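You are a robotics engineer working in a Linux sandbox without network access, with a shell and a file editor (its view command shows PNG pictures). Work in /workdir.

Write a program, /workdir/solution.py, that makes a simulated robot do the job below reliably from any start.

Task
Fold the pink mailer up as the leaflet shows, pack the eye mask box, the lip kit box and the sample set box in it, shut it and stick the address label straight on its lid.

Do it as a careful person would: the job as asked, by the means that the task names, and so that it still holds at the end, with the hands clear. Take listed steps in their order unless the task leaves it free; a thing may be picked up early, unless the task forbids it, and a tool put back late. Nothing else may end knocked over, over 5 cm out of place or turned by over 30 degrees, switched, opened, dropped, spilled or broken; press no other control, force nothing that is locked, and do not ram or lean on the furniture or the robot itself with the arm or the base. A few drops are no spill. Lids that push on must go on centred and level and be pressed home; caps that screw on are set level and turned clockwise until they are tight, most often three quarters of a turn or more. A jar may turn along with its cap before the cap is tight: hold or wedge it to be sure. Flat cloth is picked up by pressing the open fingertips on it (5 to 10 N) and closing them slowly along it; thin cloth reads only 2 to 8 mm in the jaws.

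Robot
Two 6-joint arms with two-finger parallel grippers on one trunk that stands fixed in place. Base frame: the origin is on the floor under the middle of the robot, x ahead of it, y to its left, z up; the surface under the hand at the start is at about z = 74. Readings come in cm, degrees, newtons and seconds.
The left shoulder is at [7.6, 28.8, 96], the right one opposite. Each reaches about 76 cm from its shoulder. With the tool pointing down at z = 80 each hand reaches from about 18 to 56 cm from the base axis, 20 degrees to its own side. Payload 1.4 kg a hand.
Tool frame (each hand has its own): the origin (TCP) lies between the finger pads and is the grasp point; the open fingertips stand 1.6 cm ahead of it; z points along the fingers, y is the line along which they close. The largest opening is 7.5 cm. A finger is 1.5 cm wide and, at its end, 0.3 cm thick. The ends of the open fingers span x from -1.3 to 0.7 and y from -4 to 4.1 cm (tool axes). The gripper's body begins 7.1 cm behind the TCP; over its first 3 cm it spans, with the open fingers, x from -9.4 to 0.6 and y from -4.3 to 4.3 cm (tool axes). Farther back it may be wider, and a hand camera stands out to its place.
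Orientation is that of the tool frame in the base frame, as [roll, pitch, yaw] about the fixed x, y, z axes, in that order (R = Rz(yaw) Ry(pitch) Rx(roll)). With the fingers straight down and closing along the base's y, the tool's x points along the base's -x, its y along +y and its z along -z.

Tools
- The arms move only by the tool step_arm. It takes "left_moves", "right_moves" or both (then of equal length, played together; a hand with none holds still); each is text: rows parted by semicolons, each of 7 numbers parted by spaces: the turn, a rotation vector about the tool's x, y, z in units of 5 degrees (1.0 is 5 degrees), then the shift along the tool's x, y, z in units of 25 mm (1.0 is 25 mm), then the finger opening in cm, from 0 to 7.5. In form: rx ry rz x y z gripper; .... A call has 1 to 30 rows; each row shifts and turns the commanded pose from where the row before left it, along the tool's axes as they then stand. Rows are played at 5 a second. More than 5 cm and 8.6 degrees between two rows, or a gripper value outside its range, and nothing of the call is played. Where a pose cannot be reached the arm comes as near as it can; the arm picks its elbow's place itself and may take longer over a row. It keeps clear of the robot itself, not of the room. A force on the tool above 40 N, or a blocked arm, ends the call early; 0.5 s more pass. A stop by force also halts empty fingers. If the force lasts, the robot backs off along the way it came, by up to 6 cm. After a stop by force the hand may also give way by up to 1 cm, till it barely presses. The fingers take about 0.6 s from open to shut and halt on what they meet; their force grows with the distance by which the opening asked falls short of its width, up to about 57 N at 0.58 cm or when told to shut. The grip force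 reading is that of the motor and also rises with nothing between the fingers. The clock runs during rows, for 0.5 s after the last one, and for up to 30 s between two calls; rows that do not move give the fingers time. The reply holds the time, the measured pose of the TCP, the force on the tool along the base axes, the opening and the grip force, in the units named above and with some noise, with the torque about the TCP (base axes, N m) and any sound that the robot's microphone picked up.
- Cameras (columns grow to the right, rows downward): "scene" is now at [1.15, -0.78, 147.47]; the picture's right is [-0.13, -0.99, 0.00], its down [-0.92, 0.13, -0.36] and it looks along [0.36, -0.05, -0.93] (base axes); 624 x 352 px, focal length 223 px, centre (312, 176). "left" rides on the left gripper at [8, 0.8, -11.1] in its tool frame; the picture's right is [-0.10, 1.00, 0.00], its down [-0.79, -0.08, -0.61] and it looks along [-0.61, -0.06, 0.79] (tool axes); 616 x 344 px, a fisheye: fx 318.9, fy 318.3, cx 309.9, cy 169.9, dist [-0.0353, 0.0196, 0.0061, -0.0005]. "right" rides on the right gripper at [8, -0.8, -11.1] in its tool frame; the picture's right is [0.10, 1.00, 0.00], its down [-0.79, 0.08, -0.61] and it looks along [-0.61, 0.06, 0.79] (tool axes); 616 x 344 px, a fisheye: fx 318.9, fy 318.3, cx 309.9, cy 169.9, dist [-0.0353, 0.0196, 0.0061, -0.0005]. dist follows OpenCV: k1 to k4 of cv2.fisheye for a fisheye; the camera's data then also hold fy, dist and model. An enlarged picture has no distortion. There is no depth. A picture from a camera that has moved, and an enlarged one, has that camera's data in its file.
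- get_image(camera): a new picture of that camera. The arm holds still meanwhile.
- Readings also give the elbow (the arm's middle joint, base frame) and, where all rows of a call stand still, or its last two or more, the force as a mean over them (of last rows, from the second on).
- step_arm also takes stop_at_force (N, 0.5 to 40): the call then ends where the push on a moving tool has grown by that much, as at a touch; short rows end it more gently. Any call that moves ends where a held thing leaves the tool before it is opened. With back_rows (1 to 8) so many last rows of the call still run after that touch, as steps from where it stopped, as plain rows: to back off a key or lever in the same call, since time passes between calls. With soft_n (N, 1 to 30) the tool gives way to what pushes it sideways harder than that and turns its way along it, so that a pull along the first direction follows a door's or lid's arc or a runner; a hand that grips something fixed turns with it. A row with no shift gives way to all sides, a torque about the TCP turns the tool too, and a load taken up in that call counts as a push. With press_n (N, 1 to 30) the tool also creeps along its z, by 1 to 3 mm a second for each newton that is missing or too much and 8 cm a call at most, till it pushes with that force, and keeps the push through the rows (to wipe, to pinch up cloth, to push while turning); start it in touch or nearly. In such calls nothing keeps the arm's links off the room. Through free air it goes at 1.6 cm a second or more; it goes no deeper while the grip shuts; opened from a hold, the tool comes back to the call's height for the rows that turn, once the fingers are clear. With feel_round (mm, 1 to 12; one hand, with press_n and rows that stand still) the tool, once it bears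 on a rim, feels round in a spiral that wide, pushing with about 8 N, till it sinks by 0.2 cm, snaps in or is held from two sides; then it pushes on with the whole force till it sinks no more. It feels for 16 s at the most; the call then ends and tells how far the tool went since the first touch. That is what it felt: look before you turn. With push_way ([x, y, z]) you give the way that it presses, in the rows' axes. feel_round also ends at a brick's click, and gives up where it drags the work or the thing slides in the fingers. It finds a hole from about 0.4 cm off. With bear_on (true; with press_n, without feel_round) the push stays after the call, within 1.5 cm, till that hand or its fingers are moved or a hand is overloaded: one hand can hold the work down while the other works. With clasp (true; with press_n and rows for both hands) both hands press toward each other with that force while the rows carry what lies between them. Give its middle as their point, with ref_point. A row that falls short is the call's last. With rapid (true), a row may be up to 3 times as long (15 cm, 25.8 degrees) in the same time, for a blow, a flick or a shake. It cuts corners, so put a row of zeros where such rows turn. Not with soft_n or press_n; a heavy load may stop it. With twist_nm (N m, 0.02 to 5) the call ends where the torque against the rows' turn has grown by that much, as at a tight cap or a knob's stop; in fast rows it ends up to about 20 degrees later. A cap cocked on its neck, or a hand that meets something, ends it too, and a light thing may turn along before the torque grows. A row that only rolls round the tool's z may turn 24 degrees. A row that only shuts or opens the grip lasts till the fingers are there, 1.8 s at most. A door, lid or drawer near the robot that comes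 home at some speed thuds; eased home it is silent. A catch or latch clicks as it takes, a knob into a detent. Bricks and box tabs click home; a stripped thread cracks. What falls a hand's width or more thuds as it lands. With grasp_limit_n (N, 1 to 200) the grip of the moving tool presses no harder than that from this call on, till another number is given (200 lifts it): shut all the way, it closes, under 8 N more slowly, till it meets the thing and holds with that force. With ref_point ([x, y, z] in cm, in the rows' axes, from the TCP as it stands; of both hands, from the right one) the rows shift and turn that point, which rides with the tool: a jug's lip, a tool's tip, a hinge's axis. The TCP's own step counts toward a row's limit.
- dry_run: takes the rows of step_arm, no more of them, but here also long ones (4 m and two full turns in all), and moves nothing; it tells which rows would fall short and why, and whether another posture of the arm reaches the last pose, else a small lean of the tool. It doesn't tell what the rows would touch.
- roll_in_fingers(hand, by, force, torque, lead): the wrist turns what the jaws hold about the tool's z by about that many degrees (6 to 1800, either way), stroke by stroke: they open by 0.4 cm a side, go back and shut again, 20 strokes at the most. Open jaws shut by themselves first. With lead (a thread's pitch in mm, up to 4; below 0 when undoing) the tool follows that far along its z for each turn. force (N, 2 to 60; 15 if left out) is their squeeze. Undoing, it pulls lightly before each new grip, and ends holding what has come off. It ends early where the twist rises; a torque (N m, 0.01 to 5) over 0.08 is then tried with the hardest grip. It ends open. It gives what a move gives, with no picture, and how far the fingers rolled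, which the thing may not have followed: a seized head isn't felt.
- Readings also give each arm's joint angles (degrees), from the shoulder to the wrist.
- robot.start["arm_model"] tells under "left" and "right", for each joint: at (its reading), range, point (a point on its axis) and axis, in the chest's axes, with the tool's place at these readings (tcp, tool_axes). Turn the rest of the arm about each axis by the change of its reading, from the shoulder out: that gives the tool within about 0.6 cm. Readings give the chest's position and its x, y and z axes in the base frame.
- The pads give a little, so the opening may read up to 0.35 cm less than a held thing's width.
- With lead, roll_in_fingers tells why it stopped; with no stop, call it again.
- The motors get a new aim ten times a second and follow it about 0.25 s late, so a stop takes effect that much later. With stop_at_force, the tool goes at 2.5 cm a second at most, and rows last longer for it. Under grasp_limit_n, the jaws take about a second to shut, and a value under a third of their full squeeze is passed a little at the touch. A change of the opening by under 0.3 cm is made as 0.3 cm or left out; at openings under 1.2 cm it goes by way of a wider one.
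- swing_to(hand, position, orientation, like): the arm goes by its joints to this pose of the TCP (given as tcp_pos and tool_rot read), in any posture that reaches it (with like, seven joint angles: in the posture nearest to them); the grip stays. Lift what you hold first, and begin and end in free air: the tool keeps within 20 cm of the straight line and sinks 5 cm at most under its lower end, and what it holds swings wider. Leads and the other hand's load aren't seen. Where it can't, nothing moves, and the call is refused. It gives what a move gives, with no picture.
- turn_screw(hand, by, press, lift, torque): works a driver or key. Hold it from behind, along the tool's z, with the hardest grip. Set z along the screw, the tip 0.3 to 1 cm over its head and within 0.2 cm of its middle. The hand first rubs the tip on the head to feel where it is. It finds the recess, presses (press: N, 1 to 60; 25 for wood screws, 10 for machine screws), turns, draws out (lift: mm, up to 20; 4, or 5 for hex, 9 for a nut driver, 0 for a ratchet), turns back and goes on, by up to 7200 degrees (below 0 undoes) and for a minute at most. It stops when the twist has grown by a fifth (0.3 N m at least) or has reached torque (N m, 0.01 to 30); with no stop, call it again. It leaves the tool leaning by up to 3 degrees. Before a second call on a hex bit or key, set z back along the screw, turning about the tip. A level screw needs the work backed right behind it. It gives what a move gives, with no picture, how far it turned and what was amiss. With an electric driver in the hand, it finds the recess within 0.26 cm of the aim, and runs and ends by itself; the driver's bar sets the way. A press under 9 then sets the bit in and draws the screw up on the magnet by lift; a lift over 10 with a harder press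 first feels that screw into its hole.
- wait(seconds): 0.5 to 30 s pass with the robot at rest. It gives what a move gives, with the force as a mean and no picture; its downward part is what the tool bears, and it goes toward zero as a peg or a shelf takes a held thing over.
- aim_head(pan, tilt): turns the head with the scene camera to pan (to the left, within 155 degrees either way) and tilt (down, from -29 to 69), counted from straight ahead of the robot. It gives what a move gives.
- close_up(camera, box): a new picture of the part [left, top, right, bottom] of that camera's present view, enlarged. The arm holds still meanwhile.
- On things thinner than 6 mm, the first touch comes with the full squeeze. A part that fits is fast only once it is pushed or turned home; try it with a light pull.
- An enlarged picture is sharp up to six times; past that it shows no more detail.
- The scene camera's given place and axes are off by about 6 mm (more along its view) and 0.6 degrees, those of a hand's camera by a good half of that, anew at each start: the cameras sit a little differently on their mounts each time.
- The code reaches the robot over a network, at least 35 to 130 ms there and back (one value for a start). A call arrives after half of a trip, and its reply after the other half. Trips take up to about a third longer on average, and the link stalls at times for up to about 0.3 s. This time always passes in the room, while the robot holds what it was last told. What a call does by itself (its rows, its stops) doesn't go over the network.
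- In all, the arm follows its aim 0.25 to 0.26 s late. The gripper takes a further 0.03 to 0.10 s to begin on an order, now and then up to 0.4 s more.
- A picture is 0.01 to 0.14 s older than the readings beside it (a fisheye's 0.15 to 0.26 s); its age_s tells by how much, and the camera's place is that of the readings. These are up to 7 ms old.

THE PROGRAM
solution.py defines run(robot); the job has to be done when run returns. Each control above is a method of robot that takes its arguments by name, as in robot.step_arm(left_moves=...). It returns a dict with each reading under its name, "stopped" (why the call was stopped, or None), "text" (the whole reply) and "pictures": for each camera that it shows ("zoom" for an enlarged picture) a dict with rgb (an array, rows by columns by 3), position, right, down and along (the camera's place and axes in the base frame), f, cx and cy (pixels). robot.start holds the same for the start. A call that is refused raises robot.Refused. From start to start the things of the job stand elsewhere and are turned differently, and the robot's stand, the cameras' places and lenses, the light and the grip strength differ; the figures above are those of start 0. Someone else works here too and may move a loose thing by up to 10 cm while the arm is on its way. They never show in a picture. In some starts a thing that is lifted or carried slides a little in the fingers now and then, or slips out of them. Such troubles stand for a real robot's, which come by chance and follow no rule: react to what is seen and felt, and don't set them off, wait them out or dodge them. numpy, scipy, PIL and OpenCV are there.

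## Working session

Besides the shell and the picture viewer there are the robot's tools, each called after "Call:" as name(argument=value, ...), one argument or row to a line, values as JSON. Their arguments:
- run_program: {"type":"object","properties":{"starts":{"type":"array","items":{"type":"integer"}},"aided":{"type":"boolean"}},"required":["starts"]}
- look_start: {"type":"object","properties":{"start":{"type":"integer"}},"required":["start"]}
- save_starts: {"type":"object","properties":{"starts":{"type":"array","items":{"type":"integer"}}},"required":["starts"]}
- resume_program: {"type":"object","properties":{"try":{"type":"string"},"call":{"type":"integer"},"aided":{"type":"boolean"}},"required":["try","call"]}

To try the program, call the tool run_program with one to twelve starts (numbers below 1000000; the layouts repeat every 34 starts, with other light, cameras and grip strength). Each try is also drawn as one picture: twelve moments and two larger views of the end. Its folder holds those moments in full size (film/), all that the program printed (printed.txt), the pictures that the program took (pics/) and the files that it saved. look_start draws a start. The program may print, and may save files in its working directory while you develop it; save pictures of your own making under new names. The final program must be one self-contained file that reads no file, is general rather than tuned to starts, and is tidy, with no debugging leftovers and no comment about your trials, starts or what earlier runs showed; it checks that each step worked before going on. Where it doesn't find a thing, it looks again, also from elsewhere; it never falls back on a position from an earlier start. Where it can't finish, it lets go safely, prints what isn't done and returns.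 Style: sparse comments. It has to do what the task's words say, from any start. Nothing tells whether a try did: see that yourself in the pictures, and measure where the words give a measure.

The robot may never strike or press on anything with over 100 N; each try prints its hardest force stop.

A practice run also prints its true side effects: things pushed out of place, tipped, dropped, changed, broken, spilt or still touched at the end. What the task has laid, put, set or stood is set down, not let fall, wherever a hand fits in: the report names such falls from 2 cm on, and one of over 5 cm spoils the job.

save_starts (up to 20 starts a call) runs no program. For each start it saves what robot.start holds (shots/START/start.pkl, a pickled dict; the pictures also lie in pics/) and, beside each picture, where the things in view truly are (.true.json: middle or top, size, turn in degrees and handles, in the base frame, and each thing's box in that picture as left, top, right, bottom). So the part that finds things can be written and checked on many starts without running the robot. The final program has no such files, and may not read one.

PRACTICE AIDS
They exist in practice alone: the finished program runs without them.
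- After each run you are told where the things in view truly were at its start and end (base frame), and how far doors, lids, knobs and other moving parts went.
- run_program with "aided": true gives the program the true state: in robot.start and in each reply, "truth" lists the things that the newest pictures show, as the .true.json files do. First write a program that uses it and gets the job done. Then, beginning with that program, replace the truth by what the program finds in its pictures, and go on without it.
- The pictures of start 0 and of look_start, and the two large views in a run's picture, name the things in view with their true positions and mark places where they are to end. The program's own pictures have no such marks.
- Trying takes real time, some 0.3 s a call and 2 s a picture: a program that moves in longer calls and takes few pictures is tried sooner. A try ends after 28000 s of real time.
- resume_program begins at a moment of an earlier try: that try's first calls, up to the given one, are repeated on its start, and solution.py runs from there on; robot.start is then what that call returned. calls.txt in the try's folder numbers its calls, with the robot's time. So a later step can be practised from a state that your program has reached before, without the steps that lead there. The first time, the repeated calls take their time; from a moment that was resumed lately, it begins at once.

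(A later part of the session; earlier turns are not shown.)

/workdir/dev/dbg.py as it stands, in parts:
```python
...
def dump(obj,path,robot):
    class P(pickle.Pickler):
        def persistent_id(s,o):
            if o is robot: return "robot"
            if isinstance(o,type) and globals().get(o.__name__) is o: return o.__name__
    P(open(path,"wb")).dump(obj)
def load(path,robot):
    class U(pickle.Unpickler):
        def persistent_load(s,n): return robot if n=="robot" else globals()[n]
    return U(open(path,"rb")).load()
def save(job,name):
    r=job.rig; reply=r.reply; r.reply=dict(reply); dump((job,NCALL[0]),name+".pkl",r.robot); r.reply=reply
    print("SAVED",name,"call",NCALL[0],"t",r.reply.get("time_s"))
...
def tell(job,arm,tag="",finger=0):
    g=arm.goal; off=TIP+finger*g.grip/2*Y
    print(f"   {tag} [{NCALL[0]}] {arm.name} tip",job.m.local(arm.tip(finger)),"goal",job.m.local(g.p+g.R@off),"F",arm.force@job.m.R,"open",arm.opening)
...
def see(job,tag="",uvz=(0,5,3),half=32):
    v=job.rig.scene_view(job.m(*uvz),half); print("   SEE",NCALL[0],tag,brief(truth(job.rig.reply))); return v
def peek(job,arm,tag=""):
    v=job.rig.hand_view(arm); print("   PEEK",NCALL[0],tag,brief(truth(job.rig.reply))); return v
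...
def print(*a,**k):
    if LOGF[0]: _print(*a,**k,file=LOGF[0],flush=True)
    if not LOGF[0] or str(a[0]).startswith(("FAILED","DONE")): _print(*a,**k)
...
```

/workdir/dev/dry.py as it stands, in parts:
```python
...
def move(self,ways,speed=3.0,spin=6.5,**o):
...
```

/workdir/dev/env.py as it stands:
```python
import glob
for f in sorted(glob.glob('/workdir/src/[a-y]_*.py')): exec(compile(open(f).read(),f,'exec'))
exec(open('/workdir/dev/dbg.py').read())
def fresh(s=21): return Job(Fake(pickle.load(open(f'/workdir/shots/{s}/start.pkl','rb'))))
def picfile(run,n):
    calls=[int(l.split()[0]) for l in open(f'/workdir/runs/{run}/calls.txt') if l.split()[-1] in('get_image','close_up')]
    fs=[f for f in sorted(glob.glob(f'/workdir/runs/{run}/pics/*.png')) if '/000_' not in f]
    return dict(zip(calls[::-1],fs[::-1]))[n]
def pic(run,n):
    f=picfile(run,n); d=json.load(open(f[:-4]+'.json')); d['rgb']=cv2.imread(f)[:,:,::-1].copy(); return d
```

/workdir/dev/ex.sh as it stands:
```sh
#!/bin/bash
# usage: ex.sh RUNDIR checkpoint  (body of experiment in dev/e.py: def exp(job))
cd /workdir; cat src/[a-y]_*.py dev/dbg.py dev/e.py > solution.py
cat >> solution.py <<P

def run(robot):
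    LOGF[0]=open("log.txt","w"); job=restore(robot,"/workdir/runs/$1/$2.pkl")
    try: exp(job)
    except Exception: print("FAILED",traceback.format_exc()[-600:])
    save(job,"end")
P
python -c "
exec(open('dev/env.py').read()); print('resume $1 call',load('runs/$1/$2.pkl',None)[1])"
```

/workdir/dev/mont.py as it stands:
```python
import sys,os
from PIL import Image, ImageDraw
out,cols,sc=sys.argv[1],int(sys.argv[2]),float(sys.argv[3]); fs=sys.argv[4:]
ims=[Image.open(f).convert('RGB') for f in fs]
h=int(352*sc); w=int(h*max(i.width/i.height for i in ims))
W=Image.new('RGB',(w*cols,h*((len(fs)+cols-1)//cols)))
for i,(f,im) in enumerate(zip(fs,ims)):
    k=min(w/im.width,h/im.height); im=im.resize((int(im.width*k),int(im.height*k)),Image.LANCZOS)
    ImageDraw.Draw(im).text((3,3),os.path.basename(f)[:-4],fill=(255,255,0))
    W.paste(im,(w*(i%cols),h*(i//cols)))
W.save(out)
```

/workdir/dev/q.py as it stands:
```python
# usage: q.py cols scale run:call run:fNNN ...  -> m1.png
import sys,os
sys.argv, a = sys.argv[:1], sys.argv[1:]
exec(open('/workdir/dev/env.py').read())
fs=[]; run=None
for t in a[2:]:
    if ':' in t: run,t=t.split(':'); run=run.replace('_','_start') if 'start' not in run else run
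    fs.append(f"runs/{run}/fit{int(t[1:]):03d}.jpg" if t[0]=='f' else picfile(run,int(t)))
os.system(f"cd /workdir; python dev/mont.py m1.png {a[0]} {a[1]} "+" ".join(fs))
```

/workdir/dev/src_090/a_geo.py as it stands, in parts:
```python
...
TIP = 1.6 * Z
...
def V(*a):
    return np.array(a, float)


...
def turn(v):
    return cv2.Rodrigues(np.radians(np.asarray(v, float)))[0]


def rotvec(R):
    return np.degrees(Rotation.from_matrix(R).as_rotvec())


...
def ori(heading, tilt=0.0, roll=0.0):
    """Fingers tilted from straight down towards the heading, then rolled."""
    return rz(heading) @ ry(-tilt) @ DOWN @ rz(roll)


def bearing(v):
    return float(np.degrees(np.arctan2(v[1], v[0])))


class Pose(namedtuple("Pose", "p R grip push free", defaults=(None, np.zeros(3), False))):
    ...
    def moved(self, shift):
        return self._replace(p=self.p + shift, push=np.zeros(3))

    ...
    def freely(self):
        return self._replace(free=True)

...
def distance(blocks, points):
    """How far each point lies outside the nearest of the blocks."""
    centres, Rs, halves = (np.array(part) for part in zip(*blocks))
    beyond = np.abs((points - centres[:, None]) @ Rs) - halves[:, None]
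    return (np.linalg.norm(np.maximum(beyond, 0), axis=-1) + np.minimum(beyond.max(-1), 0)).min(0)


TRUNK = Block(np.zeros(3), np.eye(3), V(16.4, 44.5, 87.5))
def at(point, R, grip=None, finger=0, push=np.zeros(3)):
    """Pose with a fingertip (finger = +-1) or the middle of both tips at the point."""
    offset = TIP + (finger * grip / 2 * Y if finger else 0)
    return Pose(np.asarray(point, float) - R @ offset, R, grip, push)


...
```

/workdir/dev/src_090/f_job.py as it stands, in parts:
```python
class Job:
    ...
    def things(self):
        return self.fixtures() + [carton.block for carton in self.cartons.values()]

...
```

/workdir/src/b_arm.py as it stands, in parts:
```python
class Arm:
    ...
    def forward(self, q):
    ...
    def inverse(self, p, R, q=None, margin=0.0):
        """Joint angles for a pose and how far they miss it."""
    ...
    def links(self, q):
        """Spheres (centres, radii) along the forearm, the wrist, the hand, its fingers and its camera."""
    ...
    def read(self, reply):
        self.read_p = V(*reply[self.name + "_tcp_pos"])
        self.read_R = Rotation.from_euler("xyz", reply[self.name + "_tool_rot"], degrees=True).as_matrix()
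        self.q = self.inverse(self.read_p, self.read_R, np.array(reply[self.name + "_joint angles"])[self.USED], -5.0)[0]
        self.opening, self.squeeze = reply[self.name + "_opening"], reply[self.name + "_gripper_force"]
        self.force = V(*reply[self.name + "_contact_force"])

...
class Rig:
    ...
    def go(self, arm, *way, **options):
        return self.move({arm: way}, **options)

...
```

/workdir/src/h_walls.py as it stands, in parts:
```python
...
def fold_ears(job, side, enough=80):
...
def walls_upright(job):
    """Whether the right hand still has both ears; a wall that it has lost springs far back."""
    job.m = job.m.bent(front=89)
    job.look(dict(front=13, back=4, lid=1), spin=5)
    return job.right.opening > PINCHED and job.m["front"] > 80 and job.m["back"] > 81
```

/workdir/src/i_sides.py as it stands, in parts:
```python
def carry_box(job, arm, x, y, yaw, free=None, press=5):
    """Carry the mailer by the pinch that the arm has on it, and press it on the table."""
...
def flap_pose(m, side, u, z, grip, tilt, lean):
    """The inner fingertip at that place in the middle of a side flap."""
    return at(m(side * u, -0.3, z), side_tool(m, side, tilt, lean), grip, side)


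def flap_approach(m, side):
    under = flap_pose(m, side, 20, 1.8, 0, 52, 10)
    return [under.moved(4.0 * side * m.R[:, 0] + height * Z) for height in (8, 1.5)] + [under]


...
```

```bash
cd /workdir && cat > dev/e.py <<'P'
def exp(job):
    carry_box(job, job.right, 39, job.left_y, -88, dict(front=13, back=4, lid=1))
    fold_ears(job, -1); walls_upright(job); save(job,"ready")
    side=-1
    rig, m, arm = job.rig, job.m, job.arm(side)
    holder, hold = arm.other, arm.other.goal
    aside = at(hold.p + hold.R @ TIP, turn(-5 * side * m.R[:, 1]) @ hold.R, 0, push=hold.push)
    above, *under = flap_approach(m, side)
    def poses(*places): return [flap_pose(m, side, *place) for place in places]
    rig.move({holder: [aside.moved(4 * Z)], arm: [above.freely()]}, speed=1.5)
    rig.go(arm, *under)
    rig.move({holder: [hold], arm: poses((19.2, 4.2, 0, 52, 12))}, speed=1.0, together=True)
    tell(job,arm,"under"); see(job,"under",(-12,0,4),14)
    for p in ((18.7,5.2),(18.1,6.1),(17.6,6.9),(17.1,7.7),(16,8.6),(14.8,9.4),(13.7,10.2)):
        rig.go(arm,*poses((*p,0,52,14)),speed=1.5); tell(job,arm,str(p)); see(job,"",(-12,0,4),14)
    peek(job,arm,"x")
P
dev/ex.sh 095_start29 clamp_walls; cat src/d_model.py | head -90
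```

```text
resume 095_start29 call 119
# The blank in flat coordinates: u along the floor, v towards the lid, z up from the table.
CARD = 0.3
WALL = 6.3


def _panels():
    ear = [(8.98, 6.25), (14.1, 6.25), (14.42, 6.6), (14.42, 10.4), (12.0, 11.72), (8.98, 11.98)]
    wing = [(8.18, 12.4), (9.3, 12.7), (10.4, 13.35), (11.5, 14.35), (12.5, 15.7), (13.5, 17.3),
            (13.5, 21.25), (8.18, 23.0)]
    tuck = [(7.72, 23.64), (7.72, 27.3), (7.55, 28.1), (7.1, 28.75), (6.5, 29.17), (5.7, 29.32)]

    def flip(outline, a, b=1):
        return [(a * u, b * v) for u, v in outline]

    def both(outline):
        return outline + flip(outline, -1)[::-1]

    # name: parent, point on the crease, its axis, outline
    out = {"floor": (None, (0, 0), (1, 0), both([(9.33, -5.9), (9.33, 5.9)])),
           "front": ("floor", (0, -5.9), (-1, 0),
                     both([(9.0, -5.9), (9.0, -12.12), (1.05, -12.12), (0.85, -11.5), (0.35, -11.1)])),
           "back": ("floor", (0, 5.9), (1, 0), both([(9.0, 5.9), (9.0, 12.19)])),
           "lid": ("back", (0, 12.19), (1, 0), both([(8.18, 12.19), (8.18, 23.64)])),
           "tuck": ("lid", (0, 23.64), (1, 0), both(tuck))}
    for side, k in (("R", 1), ("L", -1)):
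        for name, parent, u, outline in (
                ("outer", "floor", 9.33, [(9.33, -6.0), (15.63, -6.0), (15.63, 6.0), (9.33, 6.0)]),
                ("top", "outer" + side, 15.63, [(15.63, -5.6), (16.31, -5.6), (16.31, 5.6), (15.63, 5.6)]),
                ("inner", "top" + side, 16.31, [(16.31, -5.6), (22.42, -5.3), (22.42, 5.3), (16.31, 5.6)]),
                ("earF", "front", 8.98, flip(ear, 1, -1)), ("earB", "back", 8.98, ear), ("wing", "lid", 8.18, wing)):
            out[name + side] = (parent, (u * k, 0), (0, -k), flip(outline, k))
    return out


PANELS = _panels()
NAMES = list(PANELS)
CORNERS = np.cumsum([0] + [len(panel[3]) for panel in PANELS.values()])


def _carries():
    """carries[i, j]: the crease of panel i moves panel j."""
    out = np.eye(len(NAMES), dtype=bool)
    for j, name in enumerate(NAMES[1:], 1):
        out[:, j] |= out[:, NAMES.index(PANELS[name][0])]
    return out


def _layout():
    ids = np.full((1000, 1000), -1, np.int8)
    for i, name in enumerate(NAMES):
        mask = np.zeros(ids.shape, np.uint8)
        cv2.fillPoly(mask, [np.round((np.array(PANELS[name][3]) + (25, 15)) * 320).astype(np.int32)], 1, shift=4)
        ids[mask > 0] = i
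    return ids


CARRIES = _carries()
LAYOUT = _layout()


def panel_at(uv):
    cell = np.clip(np.round((uv + (25, 15)) * 20), 0, 999).astype(int)
    return LAYOUT[cell[..., 1], cell[..., 0]]


def _edge_samples(step=0.6):
    """Rows of: panel, u, v, outward direction, the panel across the crease or -1."""
    rows = []
    for i, name in enumerate(NAMES):
        outline = np.array(PANELS[name][3])
        for a, b in zip(outline, np.roll(outline, -1, 0)):
            count = max(1, int(np.linalg.norm(b - a) / step))
            normal = unit([(b - a)[1], (a - b)[0]])
            for t in (np.arange(count) + 0.5) / count:
                p = a + (b - a) * t
                out = normal if panel_at(p - 0.15 * normal) == i else -normal
                other = int(panel_at(p + 0.12 * out))
                joined = other >= 0 and (PANELS[NAMES[other]][0] == name or PANELS[name][0] == NAMES[other])
                rows.append((i, *p, *out, other if joined else -1))
    return np.array(rows)


EDGES = _edge_samples()


class Mailer:
    """Pose of the mailer's floor and the angles of its creases."""

    def __init__(self, R, t, angles=None):
        self.R, self.t = R, np.array(t, float)
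```

Call:
resume_program(
  try="095_start29",
  call=119,
  aided=true,
)

```text
start 29: the program ran to its end; ended at 298 s after 34 calls; force stops 0; side effects: parcel right front ear is still touched; parcel right back ear is still touched; parcel left inner is still touched; picture: runs/096_start29/film.png
truly, at the start (base frame, cm): pink mailer middle [28.2, 21.7, 74.1], turned -104.0 degrees; eye mask box middle [25.2, -15.1, 74.8], turned -15.0 degrees; pink mailer inside top [28.6, 21.6, 74.3], turned -104.0 degrees; lip kit box middle [52.2, -25.3, 74.8], turned 41.0 degrees; sample set box middle [41.1, -11.9, 74.8], turned -42.0 degrees; address label middle [28.1, 56.1, 81.5], turned -119.0 degrees; pink mailer right inner wall middle [23.4, 2.9, 74.1], turned to 0.0 degrees (shut 90.0, open 0.0); pink mailer back wall middle [37.0, 19.4, 74.1], turned to -0.0 degrees (shut 90.0, open 0.0); pink mailer right wall top middle [24.3, 6.2, 74.1], turned to 0.0 degrees (shut 90.0, open 0.0); pink mailer right outer wall middle [25.1, 9.6, 74.1], turned to -0.0 degrees (shut 90.0, open 0.0); pink mailer left back ear middle [39.7, 30.7, 74.1], turned to 0.0 degrees (shut 90.0, open 0.0); pink mailer left outer wall middle [31.3, 33.8, 74.1], turned to -0.0 degrees (shut 90.0, open 0.0); pink mailer right back ear middle [34.0, 8.2, 74.1], turned to 0.0 degrees (shut 90.0, open 0.0); pink mailer front wall middle [19.4, 23.9, 74.1], turned to 0.0 degrees (shut 90.0, open 0.0); pink mailer left wall top middle [32.1, 37.2, 74.1], turned to 0.0 degrees (shut 90.0, open 0.0); pink mailer lid middle [45.6, 17.3, 74.1], turned to -0.0 degrees (shut 90.0, open 0.0)
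truly, at the end (base frame, cm): pink mailer middle [37.4, -4.4, 74.3], turned -87.0 degrees; eye mask box middle [41.1, -32.9, 74.8], turned -1.0 degrees; pink mailer inside top [37.8, -4.4, 74.5], turned -87.0 degrees; lip kit box middle [28.5, -32.4, 74.8], turned -1.0 degrees; sample set box middle [51.4, -33.0, 74.8], turned 0.0 degrees; pink mailer left inner wall middle [36.8, 9.2, 83.5], turned to 6.4 degrees (shut 90.0, open 0.0); pink mailer right front ear middle [34.5, -13.5, 77.2], turned to 91.3 degrees (shut 90.0, open 0.0); pink mailer right back ear middle [41.3, -13.2, 77.4], turned to 91.1 degrees (shut 90.0, open 0.0); pink mailer right outer wall middle [37.9, -16.9, 74.2], turned to 1.0 degrees (shut 90.0, open 0.0); pink mailer left wall top middle [36.8, 8.2, 80.2], turned to 7.3 degrees (shut 90.0, open 0.0); pink mailer right wall top middle [38.1, -20.4, 74.2], turned to 1.1 degrees (shut 90.0, open 0.0); pink mailer left outer wall middle [36.9, 6.5, 77.2], turned to 58.8 degrees (shut 90.0, open 0.0); pink mailer left lid wing middle [43.9, 6.2, 86.6], turned to -1.4 degrees (shut 90.0, open 0.0); pink mailer left front ear middle [33.7, 4.5, 77.5], turned to 87.1 degrees (shut 90.0, open 0.0); pink mailer left back ear middle [40.5, 4.9, 77.7], turned to 86.0 degrees (shut 90.0, open 0.0); pink mailer front wall middle [31.5, -4.7, 77.4], turned to 89.4 degrees (shut 90.0, open 0.0)
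truly, parts that move: pink mailer right inner wall turns from 90 (shut) to 0 (open) degrees: 0 at the start, 0 to 1 on the way, 0.9 at the end; pink mailer back wall turns from 90 (shut) to 0 (open) degrees: -0 at the start, -0.8 to 137.4 on the way, 85.8 at the end; pink mailer right wall top turns from 90 (shut) to 0 (open) degrees: 0 at the start, 0 to 1.3 on the way, 1.1 at the end; pink mailer right outer wall turns from 90 (shut) to 0 (open) degrees: -0 at the start, -3.6 to 1.5 on the way, 1 at the end; pink mailer left back ear turns from 90 (shut) to 0 (open) degrees: 0 at the start, -1.2 to 156.8 on the way, 86 at the end; pink mailer left outer wall turns from 90 (shut) to 0 (open) degrees: -0 at the start, -0 to 58.8 on the way, 58.8 at the end; pink mailer right back ear turns from 90 (shut) to 0 (open) degrees: 0 at the start, -0.3 to 144 on the way, 91.1 at the end; pink mailer front wall turns from 90 (shut) to 0 (open) degrees: 0 at the start, 0 to 89.8 on the way, 89.4 at the end
```

```bash
cd /workdir && cut -c1-220 runs/096_start29/log.txt; python dev/q.py 4 0.75 096_29:139 141 143 145 147 149 151 152 2>&1 | tail -2; ls runs/096_start29/pics | tail -12
```

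```text
   LOOK 121 (38.8,-3.6,-88) moved [-0.2  0.4] -0 share 0.78/152 err [1.07 0.46] 1 z0.2 tilt1 front=89/90 back=85/86 lid=-0/-1 | wingR=-7.2
   SEE 124 ear M=([38.4,-4.3,74.2],-92.0,0) back=85.8 earBL=156.8 earBR=90.7 earFR=89.9 front=89.6
   SEE 129 ear M=([37.7,-4.6,74.2],-87.0,0) back=85.9 earBL=86 earBR=92.9 earFL=145.1 earFR=93.2 front=89.8
   LOOK 133 (38.7,-4.1,-86) moved [-0.1 -0.4] 2 share 0.71/125 err [0.99 0.52] 1 z0.0 tilt0 front=89/90 back=86/86 lid=-0/-1 wingR=-5/-7 earBL=88/86 earFL=82 | earBR=92.5 earFR=92.9
   LOOK 134 (38.7,-4.1,-86) moved [ 0. -0.] -0 share 0.75/150 err [0.99 0.51] 1 z0.0 tilt0 front=92/90 back=86/86 lid=-0/-1 | earBR=92.5 earFR=92.9
SAVED ready call 134 t None
   under [137] left tip [-19.26  -0.09   4.18] goal [-19.2   -0.29   4.2 ] F [-1.7   1.61 -1.7 ] open 0.0
   SEE 138 under M=([37.4,-4.4,74.3],-88.0,1) back=85.8 earBR=90.9 earFR=91.1 front=89.5 innerL=7.6 outerL=17.7 topL=8.5
   (18.7, 5.2) [139] left tip [-18.8   -0.19   5.17] goal [-18.7   -0.29   5.2 ] F [-1.87  2.02 -1.3 ] open 0.0
   SEE 140  M=([37.4,-4.4,74.3],-87.0,1) back=85.8 earBR=91.1 earFR=91.3 front=89.4 innerL=9.5 outerL=20.1 topL=10.6
   (18.1, 6.1) [141] left tip [-18.25  -0.24   5.94] goal [-18.1   -0.29   6.1 ] F [-1.91  1.52 -3.2 ] open 0.0
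   SEE 142  M=([37.4,-4.4,74.4],-87.0,1) back=85.8 earBR=91.2 earFR=91.4 front=89.4 innerL=11.6 outerL=21.6 topL=13.2
   (17.6, 6.9) [143] left tip [-17.93  -0.24   6.46] goal [-17.6   -0.29   6.9 ] F [-2.49  0.26 -2.9 ] open 0.0
   SEE 144  M=([37.4,-4.4,74.4],-87.0,1) back=85.8 earBR=91.2 earFR=91.4 front=89.4 innerL=11.8 outerL=24 topL=13.5
   (17.1, 7.7) [145] left tip [-17.53  -0.28   7.03] goal [-17.1   -0.29   7.7 ] F [-1.87  0.52 -1.4 ] open 0.0
   SEE 146  M=([37.4,-4.4,74.4],-87.0,1) back=85.8 earBR=91.3 earFR=91.5 front=89.4 innerL=12.2 outerL=27.1 topL=14.1
   (16, 8.6) [147] left tip [-16.15  -0.26   8.39] goal [-16.    -0.29   8.6 ] F [-0.95  0.86 -1.6 ] open 0.0
   SEE 148  M=([37.4,-4.4,74.3],-87.0,1) back~=88 earBR=91.1 earFL=85.4 earFR=91.3 front=89.4 innerL=7.1 outerL=42.9 topL=8.1
   (14.8, 9.4) [149] left tip [-14.92  -0.23   9.33] goal [-14.8   -0.29   9.4 ] F [-1.32 -0.32 -0.9 ] open 0.0
   SEE 150  M=([37.4,-4.4,74.3],-87.0,1) back~=88 earBR=91.1 earFL=86.4 earFR=91.3 front=89.4 innerL=6.5 outerL=51.9 topL=7.4
   (13.7, 10.2) [151] left tip [-13.93  -0.24  10.07] goal [-13.7   -0.29  10.2 ] F [-1.04 -0.54 -1.5 ] open 0.0
   SEE 152  M=([37.4,-4.4,74.3],-87.0,1) back~=84 earBL=86 earBR=91.1 earFL=87.1 earFR=91.3 front~=89 innerL=6.4 outerL=58.7 topL=7.3
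   PEEK 153 x M=([37.4,-4.4,74.3],-87.0,1) back~=84 earBL=86 earBR=91.1 earFL=87.1 earFR=91.3 front~=89 innerL=6.4 outerL=58.8 topL=7.3
SAVED end call 153 t None
  File "<string>", line 8, in picfile
KeyError: 139
174_zoom.json
174_zoom.png
176_zoom.json
176_zoom.png
178_zoom.json
178_zoom.png
180_zoom.json
180_zoom.png
183_zoom.json
183_zoom.png
184_left.json
184_left.png
```

```bash
cd /workdir && grep -E "places|carton|held" runs/095_start31/log.txt | head; cat dev/q.py | head -30; python dev/q.py 2 1.0 095_31:144 147 150 183 2>&1 | tail -2
```

```text
STEP choose_places
   places [ 0. -6.] -12
SAVED choose_places call 26 t None
STEP clear_cartons
   carton [ 55.33 -40.99  74.85] 67 [ 55.45 -41.07  74.85] 67 1.0
   held 4.09 4.2 11.3
   held 4.09 4.2 11.2
   held 4.12 4.2 11.8
   carton [ 27.63 -35.56  74.8 ] 139 [ 27.5  -35.75  74.8 ] 139 1.0
   held 5.08 5.2 14.2
# usage: q.py cols scale run:call run:fNNN ...  -> m1.png
import sys,os
sys.argv, a = sys.argv[:1], sys.argv[1:]
exec(open('/workdir/dev/env.py').read())
fs=[]; run=None
for t in a[2:]:
    if ':' in t: run,t=t.split(':'); run=run.replace('_','_start') if 'start' not in run else run
    fs.append(f"runs/{run}/fit{int(t[1:]):03d}.jpg" if t[0]=='f' else picfile(run,int(t)))
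os.system(f"cd /workdir; python dev/mont.py m1.png {a[0]} {a[1]} "+" ".join(fs))
  File "<string>", line 8, in picfile
KeyError: 183
```

View /workdir/m1.png

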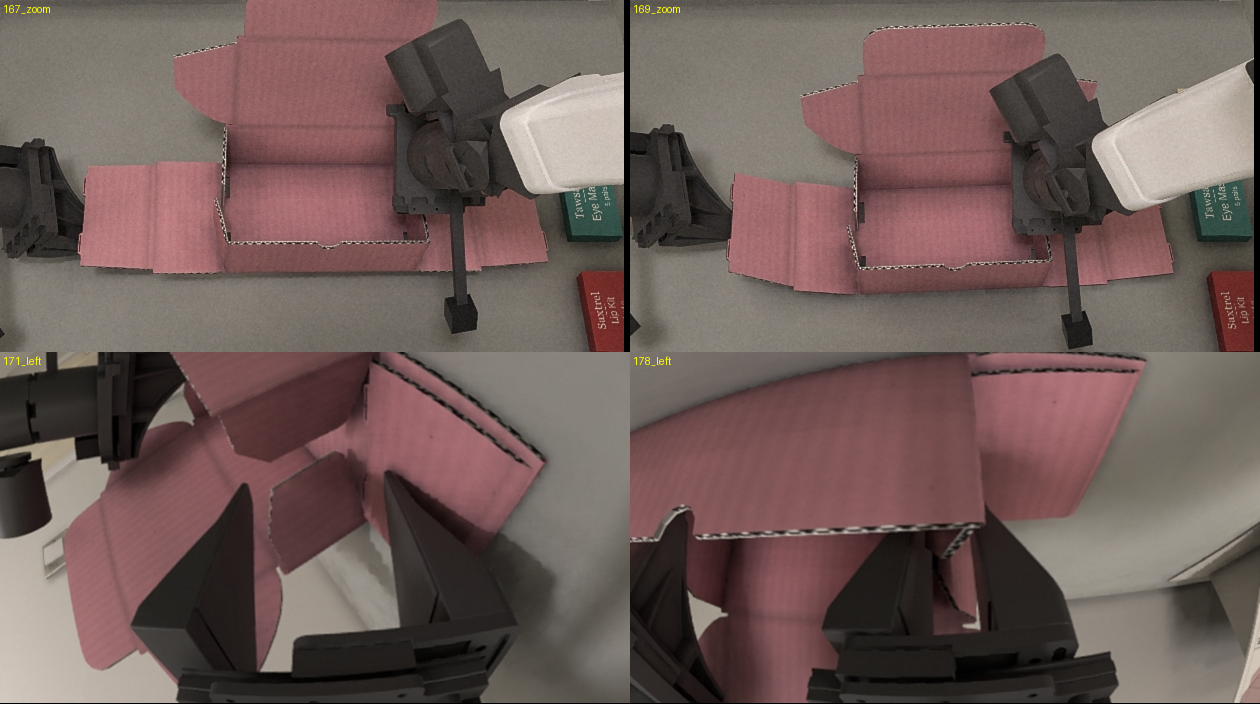

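```bash
cd /workdir && python dev/q.py 2 1.0 095_31:f144 f147 f140 150 2>&1 | tail -2; grep -nE "^ *14[4-7]" runs/095_start31/calls.txt | cut -c1-200
```

```text
144:144 293.8 s close_up
145:145 296.6 s step_arm
146:146 296.6 s close_up
147:147 296.9 s close_up
```

View /workdir/m1.png

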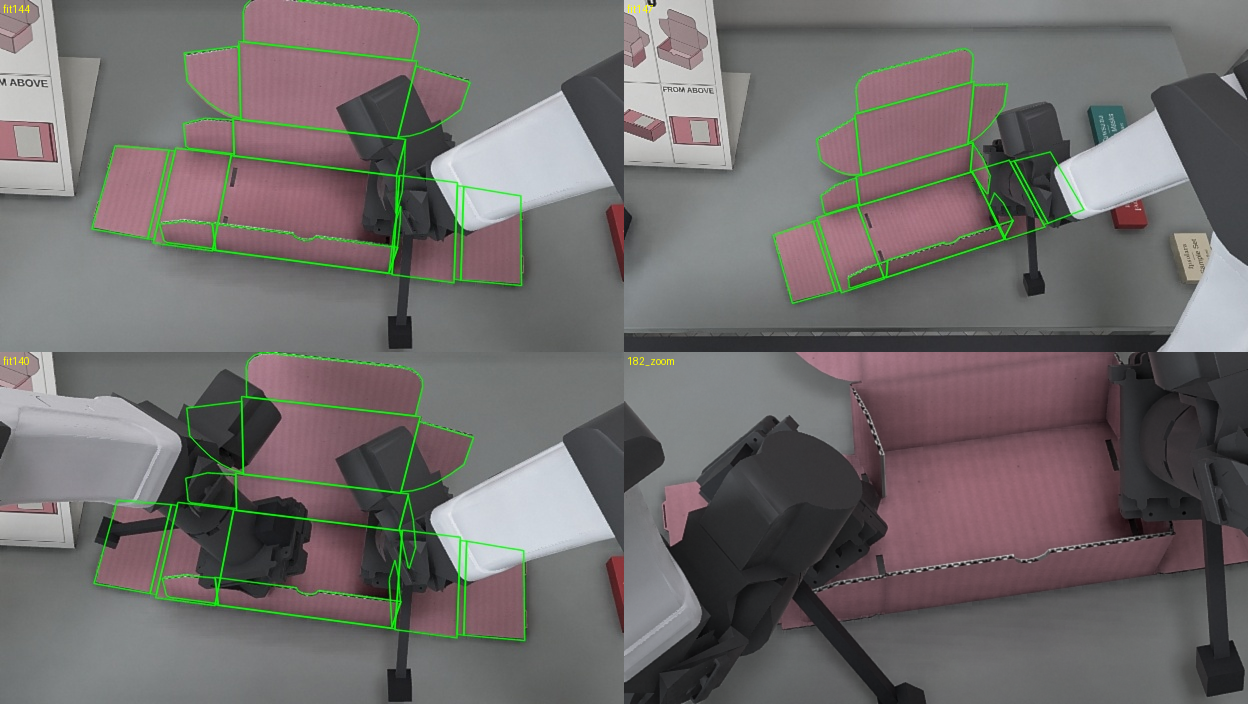

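```bash
cd /workdir && for d in runs/095_start* runs/090_start*; do python3 - $d <<'P'
import sys,re
d=sys.argv[1]; T=open(d+'/log.txt').read()
if 'STEP clamp_walls' not in T: sys.exit()
L=T.split('STEP clamp_walls')[1].split('STEP right_side')[0].split('\n'); out=[]; on=False
for l in L:
    if 'both ears' in l: out.append('g'+l.split()[2]+'/'+l.split()[3]); on=True
    elif 'dragged' in l: w=l.split(); out.append(f"[{w[1]}/{w[2]} w{float(w[3]):.0f}]"); on=False
    elif 'clamped' in l: out.append('C'+re.sub(r'\s+',' ',l[10:]))
    elif on and 'LOOK' in l:
        m=re.search(r'back=(\d+)(/\d+)?',l); out.append(m[1]+(m[2] or ''))
    elif 'STEP left_side' in l: on='x'
    if on=='x' and 'LOOK' in l: break
print(d[5:],' '.join(out))
P
done
```

```text
095_start0 g0.24/23.5 g0.24/25.1 g0.3/5.5 78/78 82/81 85/85 [0.33/4.0 w97] C 0.24 [8.4 0.44 1.8 ] 84/84
095_start20 g0.29/4.8 82/82 83/84 85/86 [0.31/4.2 w95] C 0.24 [8.74 0.36 1.77] 86/86
095_start23 g0.29/5.1 76/77 84/84 85/85 [0.32/4.4 w99] C 0.24 [8.66 0.32 1.44] 85/85
095_start28 g0.2/29.1 g0.28/6.0 76/76 78/79 86/86 [0.32/3.3 w101] C 0.24 [8.6 0.59 1.16] 86/86
095_start29 g0.28/5.7 82/82 83/83 86/86 [0.31/4.6 w95] C 0.22 [8.63 0.37 1.8 ] 86/86
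095_start31 g0.2/32.4 g0.26/5.5 75/76 77/79 83/84 82/83 80/81 [0.33/2.9 w110] C 0.23 [8.55 0.63 0.65] g0.23/25.9 g0.26/5.8 77/79 79/80 82/83 83/85 85/86 [0.4/3.9 w106] C 0.23 [8.79 0.34 1.51] 75/76
095_start32 g0.29/5.1 77/79 80/82 83/85 86/88 [0.34/3.3 w100] C 0.23 [8.47 0.5 1.35] 87/87
095_start33 g0.28/6.2 76/78 77/79 84/85 88/88 [0.32/4.1 w104] C 0.24 [8.34 0.4 1.54] 88/88
095_start37 g0.25/28.8 g0.28/5.5 77/77 81/81 83/83 88/88 [0.34/4.6 w99] C 0.22 [8.43 0.46 1.47] 88/88
095_start39 g0.24/27.0 g0.29/5.8 79/78 82/80 86/85 [0.29/4.2 w97] C 0.22 [8.81 0.18 1.58] 86/85
095_start45 g0.3/5.7 77/76 79/78 83/82 90/89 90/89 86/86 [0.3/2.9 w97] C 0.21 [8.86 0.29 1.24] 86/86
095_start46 g0.27/5.4 83/84 83/84 84/85 87/87 [0.31/3.9 w96] C 0.23 [8.55 0.14 1.64] 87/87Traceback (most recent call last):
  File "<stdin>", line 6, in <module>
IndexError: list index out of range
Traceback (most recent call last):
  File "<stdin>", line 6, in <module>
IndexError: list index out of range
Traceback (most recent call last):
  File "<stdin>", line 6, in <module>
IndexError: list index out of range
Traceback (most recent call last):
  File "<stdin>", line 6, in <module>
IndexError: list index out of range
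Traceback (most recent call last):
  File "<stdin>", line 6, in <module>
IndexError: list index out of range
Traceback (most recent call last):
  File "<stdin>", line 6, in <module>
IndexError: list index out of range
Traceback (most recent call last):
  File "<stdin>", line 6, in <module>
IndexError: list index out of range
Traceback (most recent call last):
  File "<stdin>", line 6, in <module>
IndexError: list index out of range
Traceback (most recent call last):
  File "<stdin>", line 6, in <module>
IndexError: list index out of range
Traceback (most recent call last):
  File "<stdin>", line 6, in <module>
IndexError: list index out of range
Traceback (most recent call last):
  File "<stdin>", line 6, in <module>
IndexError: list index out of range
Traceback (most recent call last):
  File "<stdin>", line 6, in <module>
IndexError: list index out of range
```

```bash
cd /workdir && ls runs/095_start0 | head -20; grep -o "address label middle[^;]*" runs/095_start0/*.txt | head; python - <<'P'
exec(open('dev/env.py').read())
import glob
for f in sorted(glob.glob('runs/095_start0/pics/*.true.json'))[-3:]+sorted(glob.glob('runs/095_start0/pics/*.true.json'))[:3]: print(f)
for n in ('tuck_in','failed'):
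    j,c=load(f'runs/095_start0/{n}.pkl',None); print(n,c,j.label.centre,bearing(j.label.R[:,0]),j.m.t,j.m.yaw)
    print([ (t['name'],t['centre'],t.get('yaw')) for t in things(j.rig.reply) if 'label' in t['name'] or 'feed' in t['name']])
P
cat src/e_hlabel.py | head -40
```

```text
calls.txt
choose_places.pkl
clamp_walls.pkl
clear_cartons.pkl
crease_back_wall.pkl
failed.pkl
fetch_blank.pkl
film
film.png
fit009.jpg
fit026.jpg
fit044.jpg
fit048.jpg
fit059.jpg
fit067.jpg
fit076.jpg
fit089.jpg
fit096.jpg
fit107.jpg
fit109.jpg
tuck_in 260 [22.36 38.11 81.5 ] -85.0 [42.96  6.49 74.02] -81.7964126539741
[('address label', [21.4, 38.8, 81.5], -83.0), ('label feeder', [24.9, 39.2, 77.7], -83.0)]
failed 285 [22.4 38.4 81.5] -85.0 [42.96  6.49 74.02] -81.7964126539741
[('address label', [21.4, 38.8, 81.5], -83.0), ('label feeder', [24.9, 39.2, 77.7], -83.0)]
class Label(namedtuple("Label", "centre R")):
    """The address label; its own y runs from the end that overhangs the feeder to the other."""
    HALF = V(3.5, 4.75)
    HEIGHT, PINCH = 7.5, -3.55

    def __call__(self, x, y, z=0.0):
        return self.centre + self.R @ V(x, y, z)

    def raised(self, angle, y):
        """With its near end turned up about the line across it at y."""
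        R = self.R @ rx(-angle)
        return Label(self(0, y) - R @ V(0, y, 0), R)

    def carried(self, before, after):
        return Label(*Pose(*self).carried(before, after)[:2])

    @property
    def blocks(self):
        """The feeder and the label on it."""
        return [Block(self(0, 3.55, -self.HEIGHT / 2), self.R, V(6, 5.9, self.HEIGHT / 2)),
                Block(self.centre, self.R, V(*self.HALF, 0.1))]


def find_label(view):
    """Coarse pose of the white label on its dark feeder, and how well (up to 1) it matches."""
    plan = Plan(view, TABLE + Label.HEIGHT, (2, 72), (12, 78), 0.4)
    light = table_colour(view)[2]
    bright = cv2.morphologyEx(plan.light, cv2.MORPH_CLOSE, np.ones((3, 3), np.uint8))
    seen = plan.seen & ~view.hidden(plan.points)
    white = np.clip((bright - cv2.medianBlur(np.uint8(40 * bright), 51) / 40) / 0.15, 0.5, 1) * (seen & (bright > light - 0.3))
    white, dark = np.float32(white), np.float32(seen & (plan.light < light - 0.5))
    grid = np.stack(np.meshgrid(*[np.arange(-11.2, 11.3, 0.4)] * 2), -1)
    best = (-np.inf,)
    for yaw in range(-180, 180, 5):
        own = grid @ rz(yaw)[:2, :2]
        beyond = (np.abs(own) - Label.HALF).max(-1)
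        parts = ((white, beyond < -0.3), (dark, (beyond > 0.4) & (np.abs(own - (0, 3.55)).max(-1) < 5.6)),
                 (seen - dark, (np.abs(own[..., 0]) > 6.6) & (np.abs(own[..., 0]) < 8) & (np.abs(own[..., 1] - 3.5) < 5)))
        shares = [cv2.matchTemplate(image, (shape / shape.sum()).astype(np.float32), cv2.TM_CCORR) for image, shape in parts]
        _, score, _, cell = cv2.minMaxLoc(shares[0] * shares[1] * np.minimum(0.6 + shares[2], 1))
```

View /workdir/runs/095_start0/film.png

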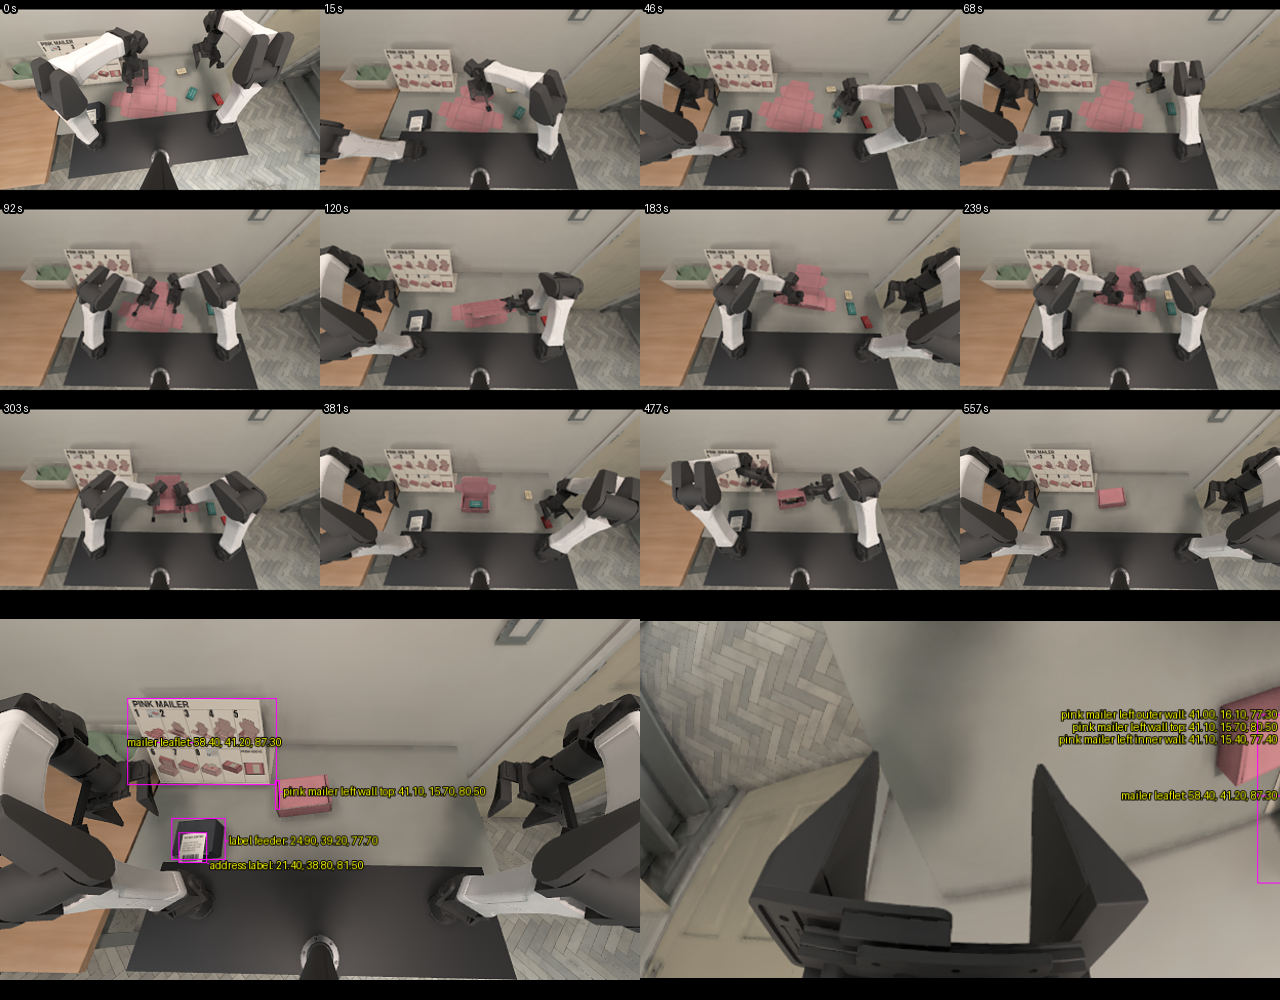

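```bash
cd /workdir; ls dev; grep -h "robot's body" runs/09*/log.txt runs/08*/log.txt | wc -l; python - <<'P'
import json,glob,numpy as np
rows=[]
for s in range(34):
    fs=glob.glob(f'shots/{s}/**/*scene.true.json',recursive=True)
    if not fs: continue
    t=json.load(open(fs[0])); t=t.get('things',t) if isinstance(t,dict) else t
    for x in t:
        if x['name']=='address label':
            a=np.radians(x['yaw']); c=np.array(x['centre'][:2]); end=c-4.75*np.array([-np.sin(a),np.cos(a)]); rows.append((s,*c,x['yaw'],*end.round(1)))
for r in sorted(rows,key=lambda r:r[4])[:12]: print(r)
print(len(rows))
P
```

```text
base.py
body.py
calfit.pkl
clear.py
dbg.py
draw.py
dry.py
dryall.sh
e.py
e034.py
e035.py
e1.py
env.py
ex.sh
fit.py
geo.py
last.sh
lay.py
layouts.py
lg.sh
lib.py
log.sh
mk.sh
model.py
mont.py
p.py
q.py
src_090
src_old
sub.py
sv.py
t.py
t2.py
t3.py
62
(0, np.float64(21.4), np.float64(38.8), -83.0, np.float64(16.7), np.float64(38.2))
(12, np.float64(23.9), np.float64(45.1), -78.0, np.float64(19.3), np.float64(44.1))
(11, np.float64(25.1), np.float64(46.1), -114.0, np.float64(20.8), np.float64(48.0))
(28, np.float64(27.3), np.float64(39.9), -120.0, np.float64(23.2), np.float64(42.3))
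(31, np.float64(28.3), np.float64(40.9), -98.0, np.float64(23.6), np.float64(41.6))
(29, np.float64(28.1), np.float64(56.1), -119.0, np.float64(23.9), np.float64(58.4))
(3, np.float64(29.7), np.float64(32.4), -87.0, np.float64(25.0), np.float64(32.2))
(33, np.float64(29.3), np.float64(39.5), -58.0, np.float64(25.3), np.float64(37.0))
(18, np.float64(29.2), np.float64(32.2), -53.0, np.float64(25.4), np.float64(29.3))
(23, np.float64(29.6), np.float64(33.4), -54.0, np.float64(25.8), np.float64(30.6))
(6, np.float64(30.5), np.float64(43.0), -116.0, np.float64(26.2), np.float64(45.1))
(5, np.float64(30.9), np.float64(36.2), -103.0, np.float64(26.3), np.float64(37.3))
34
```

```bash
cd /workdir && cat dev/body.py | head -40; cat dev/env.py | head -30; grep -h "robot's body" runs/09*/log.txt | head -3
```

```text
exec(open('/workdir/dev/env.py').read())
import re,collections
data=pickle.load(open('runs/032_start4/body.pkl','rb'))
job=restore(Fake(None),"/workdir/runs/021_start4/cal.pkl"); Rt=job.right
print(data[3][1][:500])
rows=[]
for way,text in data:
    k=re.search(r"short: row ([\d, ]+) \(",text)
    if not k: continue
    first=int(k[1].split(",")[0]); 
    why=re.search(r"row (\d+): ([a-z' ]+)",text)
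    if first==1 or "body" not in why[2]: continue
    i=first-1; p=(way[i][0]+way[i-1][0])/2; q,miss=Rt.inverse(p,way[i][1],None,1.0)
    if miss>0.1: continue
    rows.append((*Rt.forward(q)[:3],first,int(why[1]),q))
print(len(rows),np.mean([r[3]==r[4] for r in rows]))
im=np.full((700,1400,3),255,np.uint8)
def px(x,z,o): return (int(o+x*20),int(700-(z-72)*20))
for p,R,pts,_,_,q in rows:
    for P,col in ((p+R@V(8.5,.8,-12),(0,0,255)),(pts[3],(255,0,0)),(pts[4],(255,200,0)),(p+R@V(-4.4,0,-14),(0,160,0)),(p+R@TIP,(0,0,0))):
        cv2.circle(im,px(P[0],P[2],0),3,col,-1); cv2.circle(im,(int(700+P[0]*20),int(100-P[1]*12)),3,col,-1)
for x in range(0,35,5): cv2.line(im,(x*20,0),(x*20,700),(200,200,200)); cv2.putText(im,str(x),(x*20,690),0,.5,(0,0,0)); cv2.line(im,(700+x*20,0),(700+x*20,700),(200,200,200))
for z in range(75,106,5): cv2.line(im,px(0,z,0),px(35,z,0),(200,200,200)); cv2.putText(im,str(z),px(0,z,0),0,.5,(0,0,0))
cv2.imwrite('m1.png',im)

from scipy.optimize import least_squares
def spheres(p,R,pts,x):
    T=lambda *v:p+R@V(*v)
    caps=[(pts[2],pts[3],6),(pts[3],pts[4],4.7),(T(-3.8,0,-18.4),T(-4.9,0,-11.7),4.3),(T(-4.4,-x[3],-9),T(-4.4,x[3],-9),x[4]),(T(0,0,-14),T(8.5,0,-12),x[5]),(T(-4,2.6,-7),T(0,2,1.6),x[6]),(T(-4,-2.6,-7),T(0,-2,1.6),x[6])]
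    return np.vstack([np.linspace(a,b,8) for a,b,_ in caps]),np.repeat([c[2] for c in caps],8)
def d(x,r):
    c,rr=spheres(*r[:3],x)
    o=np.c_[c[:,0]-x[0],np.maximum(x[1]-c[:,2],c[:,2]-x[2]),np.abs(c[:,1])-x[7]]
    return np.linalg.norm(np.maximum(o,0),axis=1)+np.minimum(o.max(1),0)-rr
x0=V(15.5,80,87,1,4,2,1.5,40)
for z in (70,84):
    x0[1]=z
    s=least_squares(lambda x:np.r_[[d(x,r).min() for r in rows],0.2*(x-x0)],x0,loss="soft_l1",f_scale=0.5); f=s.fun[:len(rows)]
    print(s.x,np.percentile(f,[2,10,50,90,98]),np.bincount([d(s.x,r).argmin()//8 for r in rows]))
for r,e in list(zip(rows,f))[:60]:
import glob
for f in sorted(glob.glob('/workdir/src/[a-y]_*.py')): exec(compile(open(f).read(),f,'exec'))
exec(open('/workdir/dev/dbg.py').read())
def fresh(s=21): return Job(Fake(pickle.load(open(f'/workdir/shots/{s}/start.pkl','rb'))))
def picfile(run,n):
    calls=[int(l.split()[0]) for l in open(f'/workdir/runs/{run}/calls.txt') if l.split()[-1] in('get_image','close_up')]
    fs=[f for f in sorted(glob.glob(f'/workdir/runs/{run}/pics/*.png')) if '/000_' not in f]
    return dict(zip(calls[::-1],fs[::-1]))[n]
def pic(run,n):
    f=picfile(run,n); d=json.load(open(f[:-4]+'.json')); d['rgb']=cv2.imread(f)[:,:,::-1].copy(); return d
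   NOTE 168 left hand out of reach, approached as far as the arm can: row 7 (row 7: the arm would meet the robot's body; short by 0.4 cm and 0.0 degrees)
   NOTE 149 left hand out of reach, approached as far as the arm can: row 4 (row 4: the arm would meet the robot's body; short by 1.1 cm and 2.0 degrees)
   NOTE 151 left hand out of reach, approached as far as the arm can: row 1 (row 1: the arm would meet the robot's body; short by 1.9 cm and 4.0 degrees)
```

```bash
cd /workdir && cat > dev/e.py <<'P'
def exp(job):
    rig,arm=job.rig,job.left; rng=np.random.default_rng(1); data=[]
    rig.go(job.right,at(V(4,-58,98),ori(-95)).freely())
    rig.go(arm,at(V(34,42,95),ori(20),0).freely())
    p0,R0=arm.sent; q0=arm.aim
    t0=0
    while len(data)<420:
        kind=rng.choice(3,p=(.7,.2,.1)); grip=rng.choice((0.0,4.0,7.5))
        R=ori(rng.uniform(-180,180),rng.uniform(0,80),rng.uniform(-180,180))
        if kind==0: a=V(27,rng.uniform(10,50),rng.uniform(76,86)); d=-0.6*X
        elif kind==1: a=V(rng.uniform(6,18),56,rng.uniform(76,86)); d=-0.7*Y
        else: a=V(rng.uniform(10,18),rng.uniform(0,48),95); d=-0.7*Z
        way=[a+k*d-R@TIP for k in range(24)]
        q,miss=arm.inverse(way[0],R,None,2.0)
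        if miss>0.05: continue
        def trunk(q):
            c,r=arm.links(q); return distance([TRUNK],c)-r
        if trunk(q).min()<1.5: continue
        qs=[q]
        for p in way[1:]:
            q2,miss=arm.inverse(p,R,qs[-1],2.0)
            if miss>0.05: break
            qs.append(q2)
        if trunk(qs[-1]).min()>-1: continue
        hit=next(trunk(q) for q in qs if trunk(q).min()<0)
        if hit.argmin()<14 and rng.random()<0.6: continue
        poses=[arm.forward(q0+k*(qs[0]-q0))[:2] for k in np.linspace(0,1,7)[1:]]+[(p,R) for p in way[:len(qs)]]
        rows=[]; pa,Ra=p0,R0
        for p,Rb in poses:
            rows.append(" ".join(f"{x:.4f}" for x in np.r_[rotvec(Ra.T@Rb)/5,Ra.T@(p-pa)/2.5,grip])); pa,Ra=p,Rb
        try: text=rig.robot.dry_run(left_moves="; ".join(rows))["text"]
        except rig.robot.Refused as e: text="REFUSED "+str(e)
        data.append((kind,grip,qs,text))
    pickle.dump(data,open("body.pkl","wb")); print(data[0][3][:600])
P
dev/ex.sh 095_start0 survey
```

```text
resume 095_start0 call 26
```

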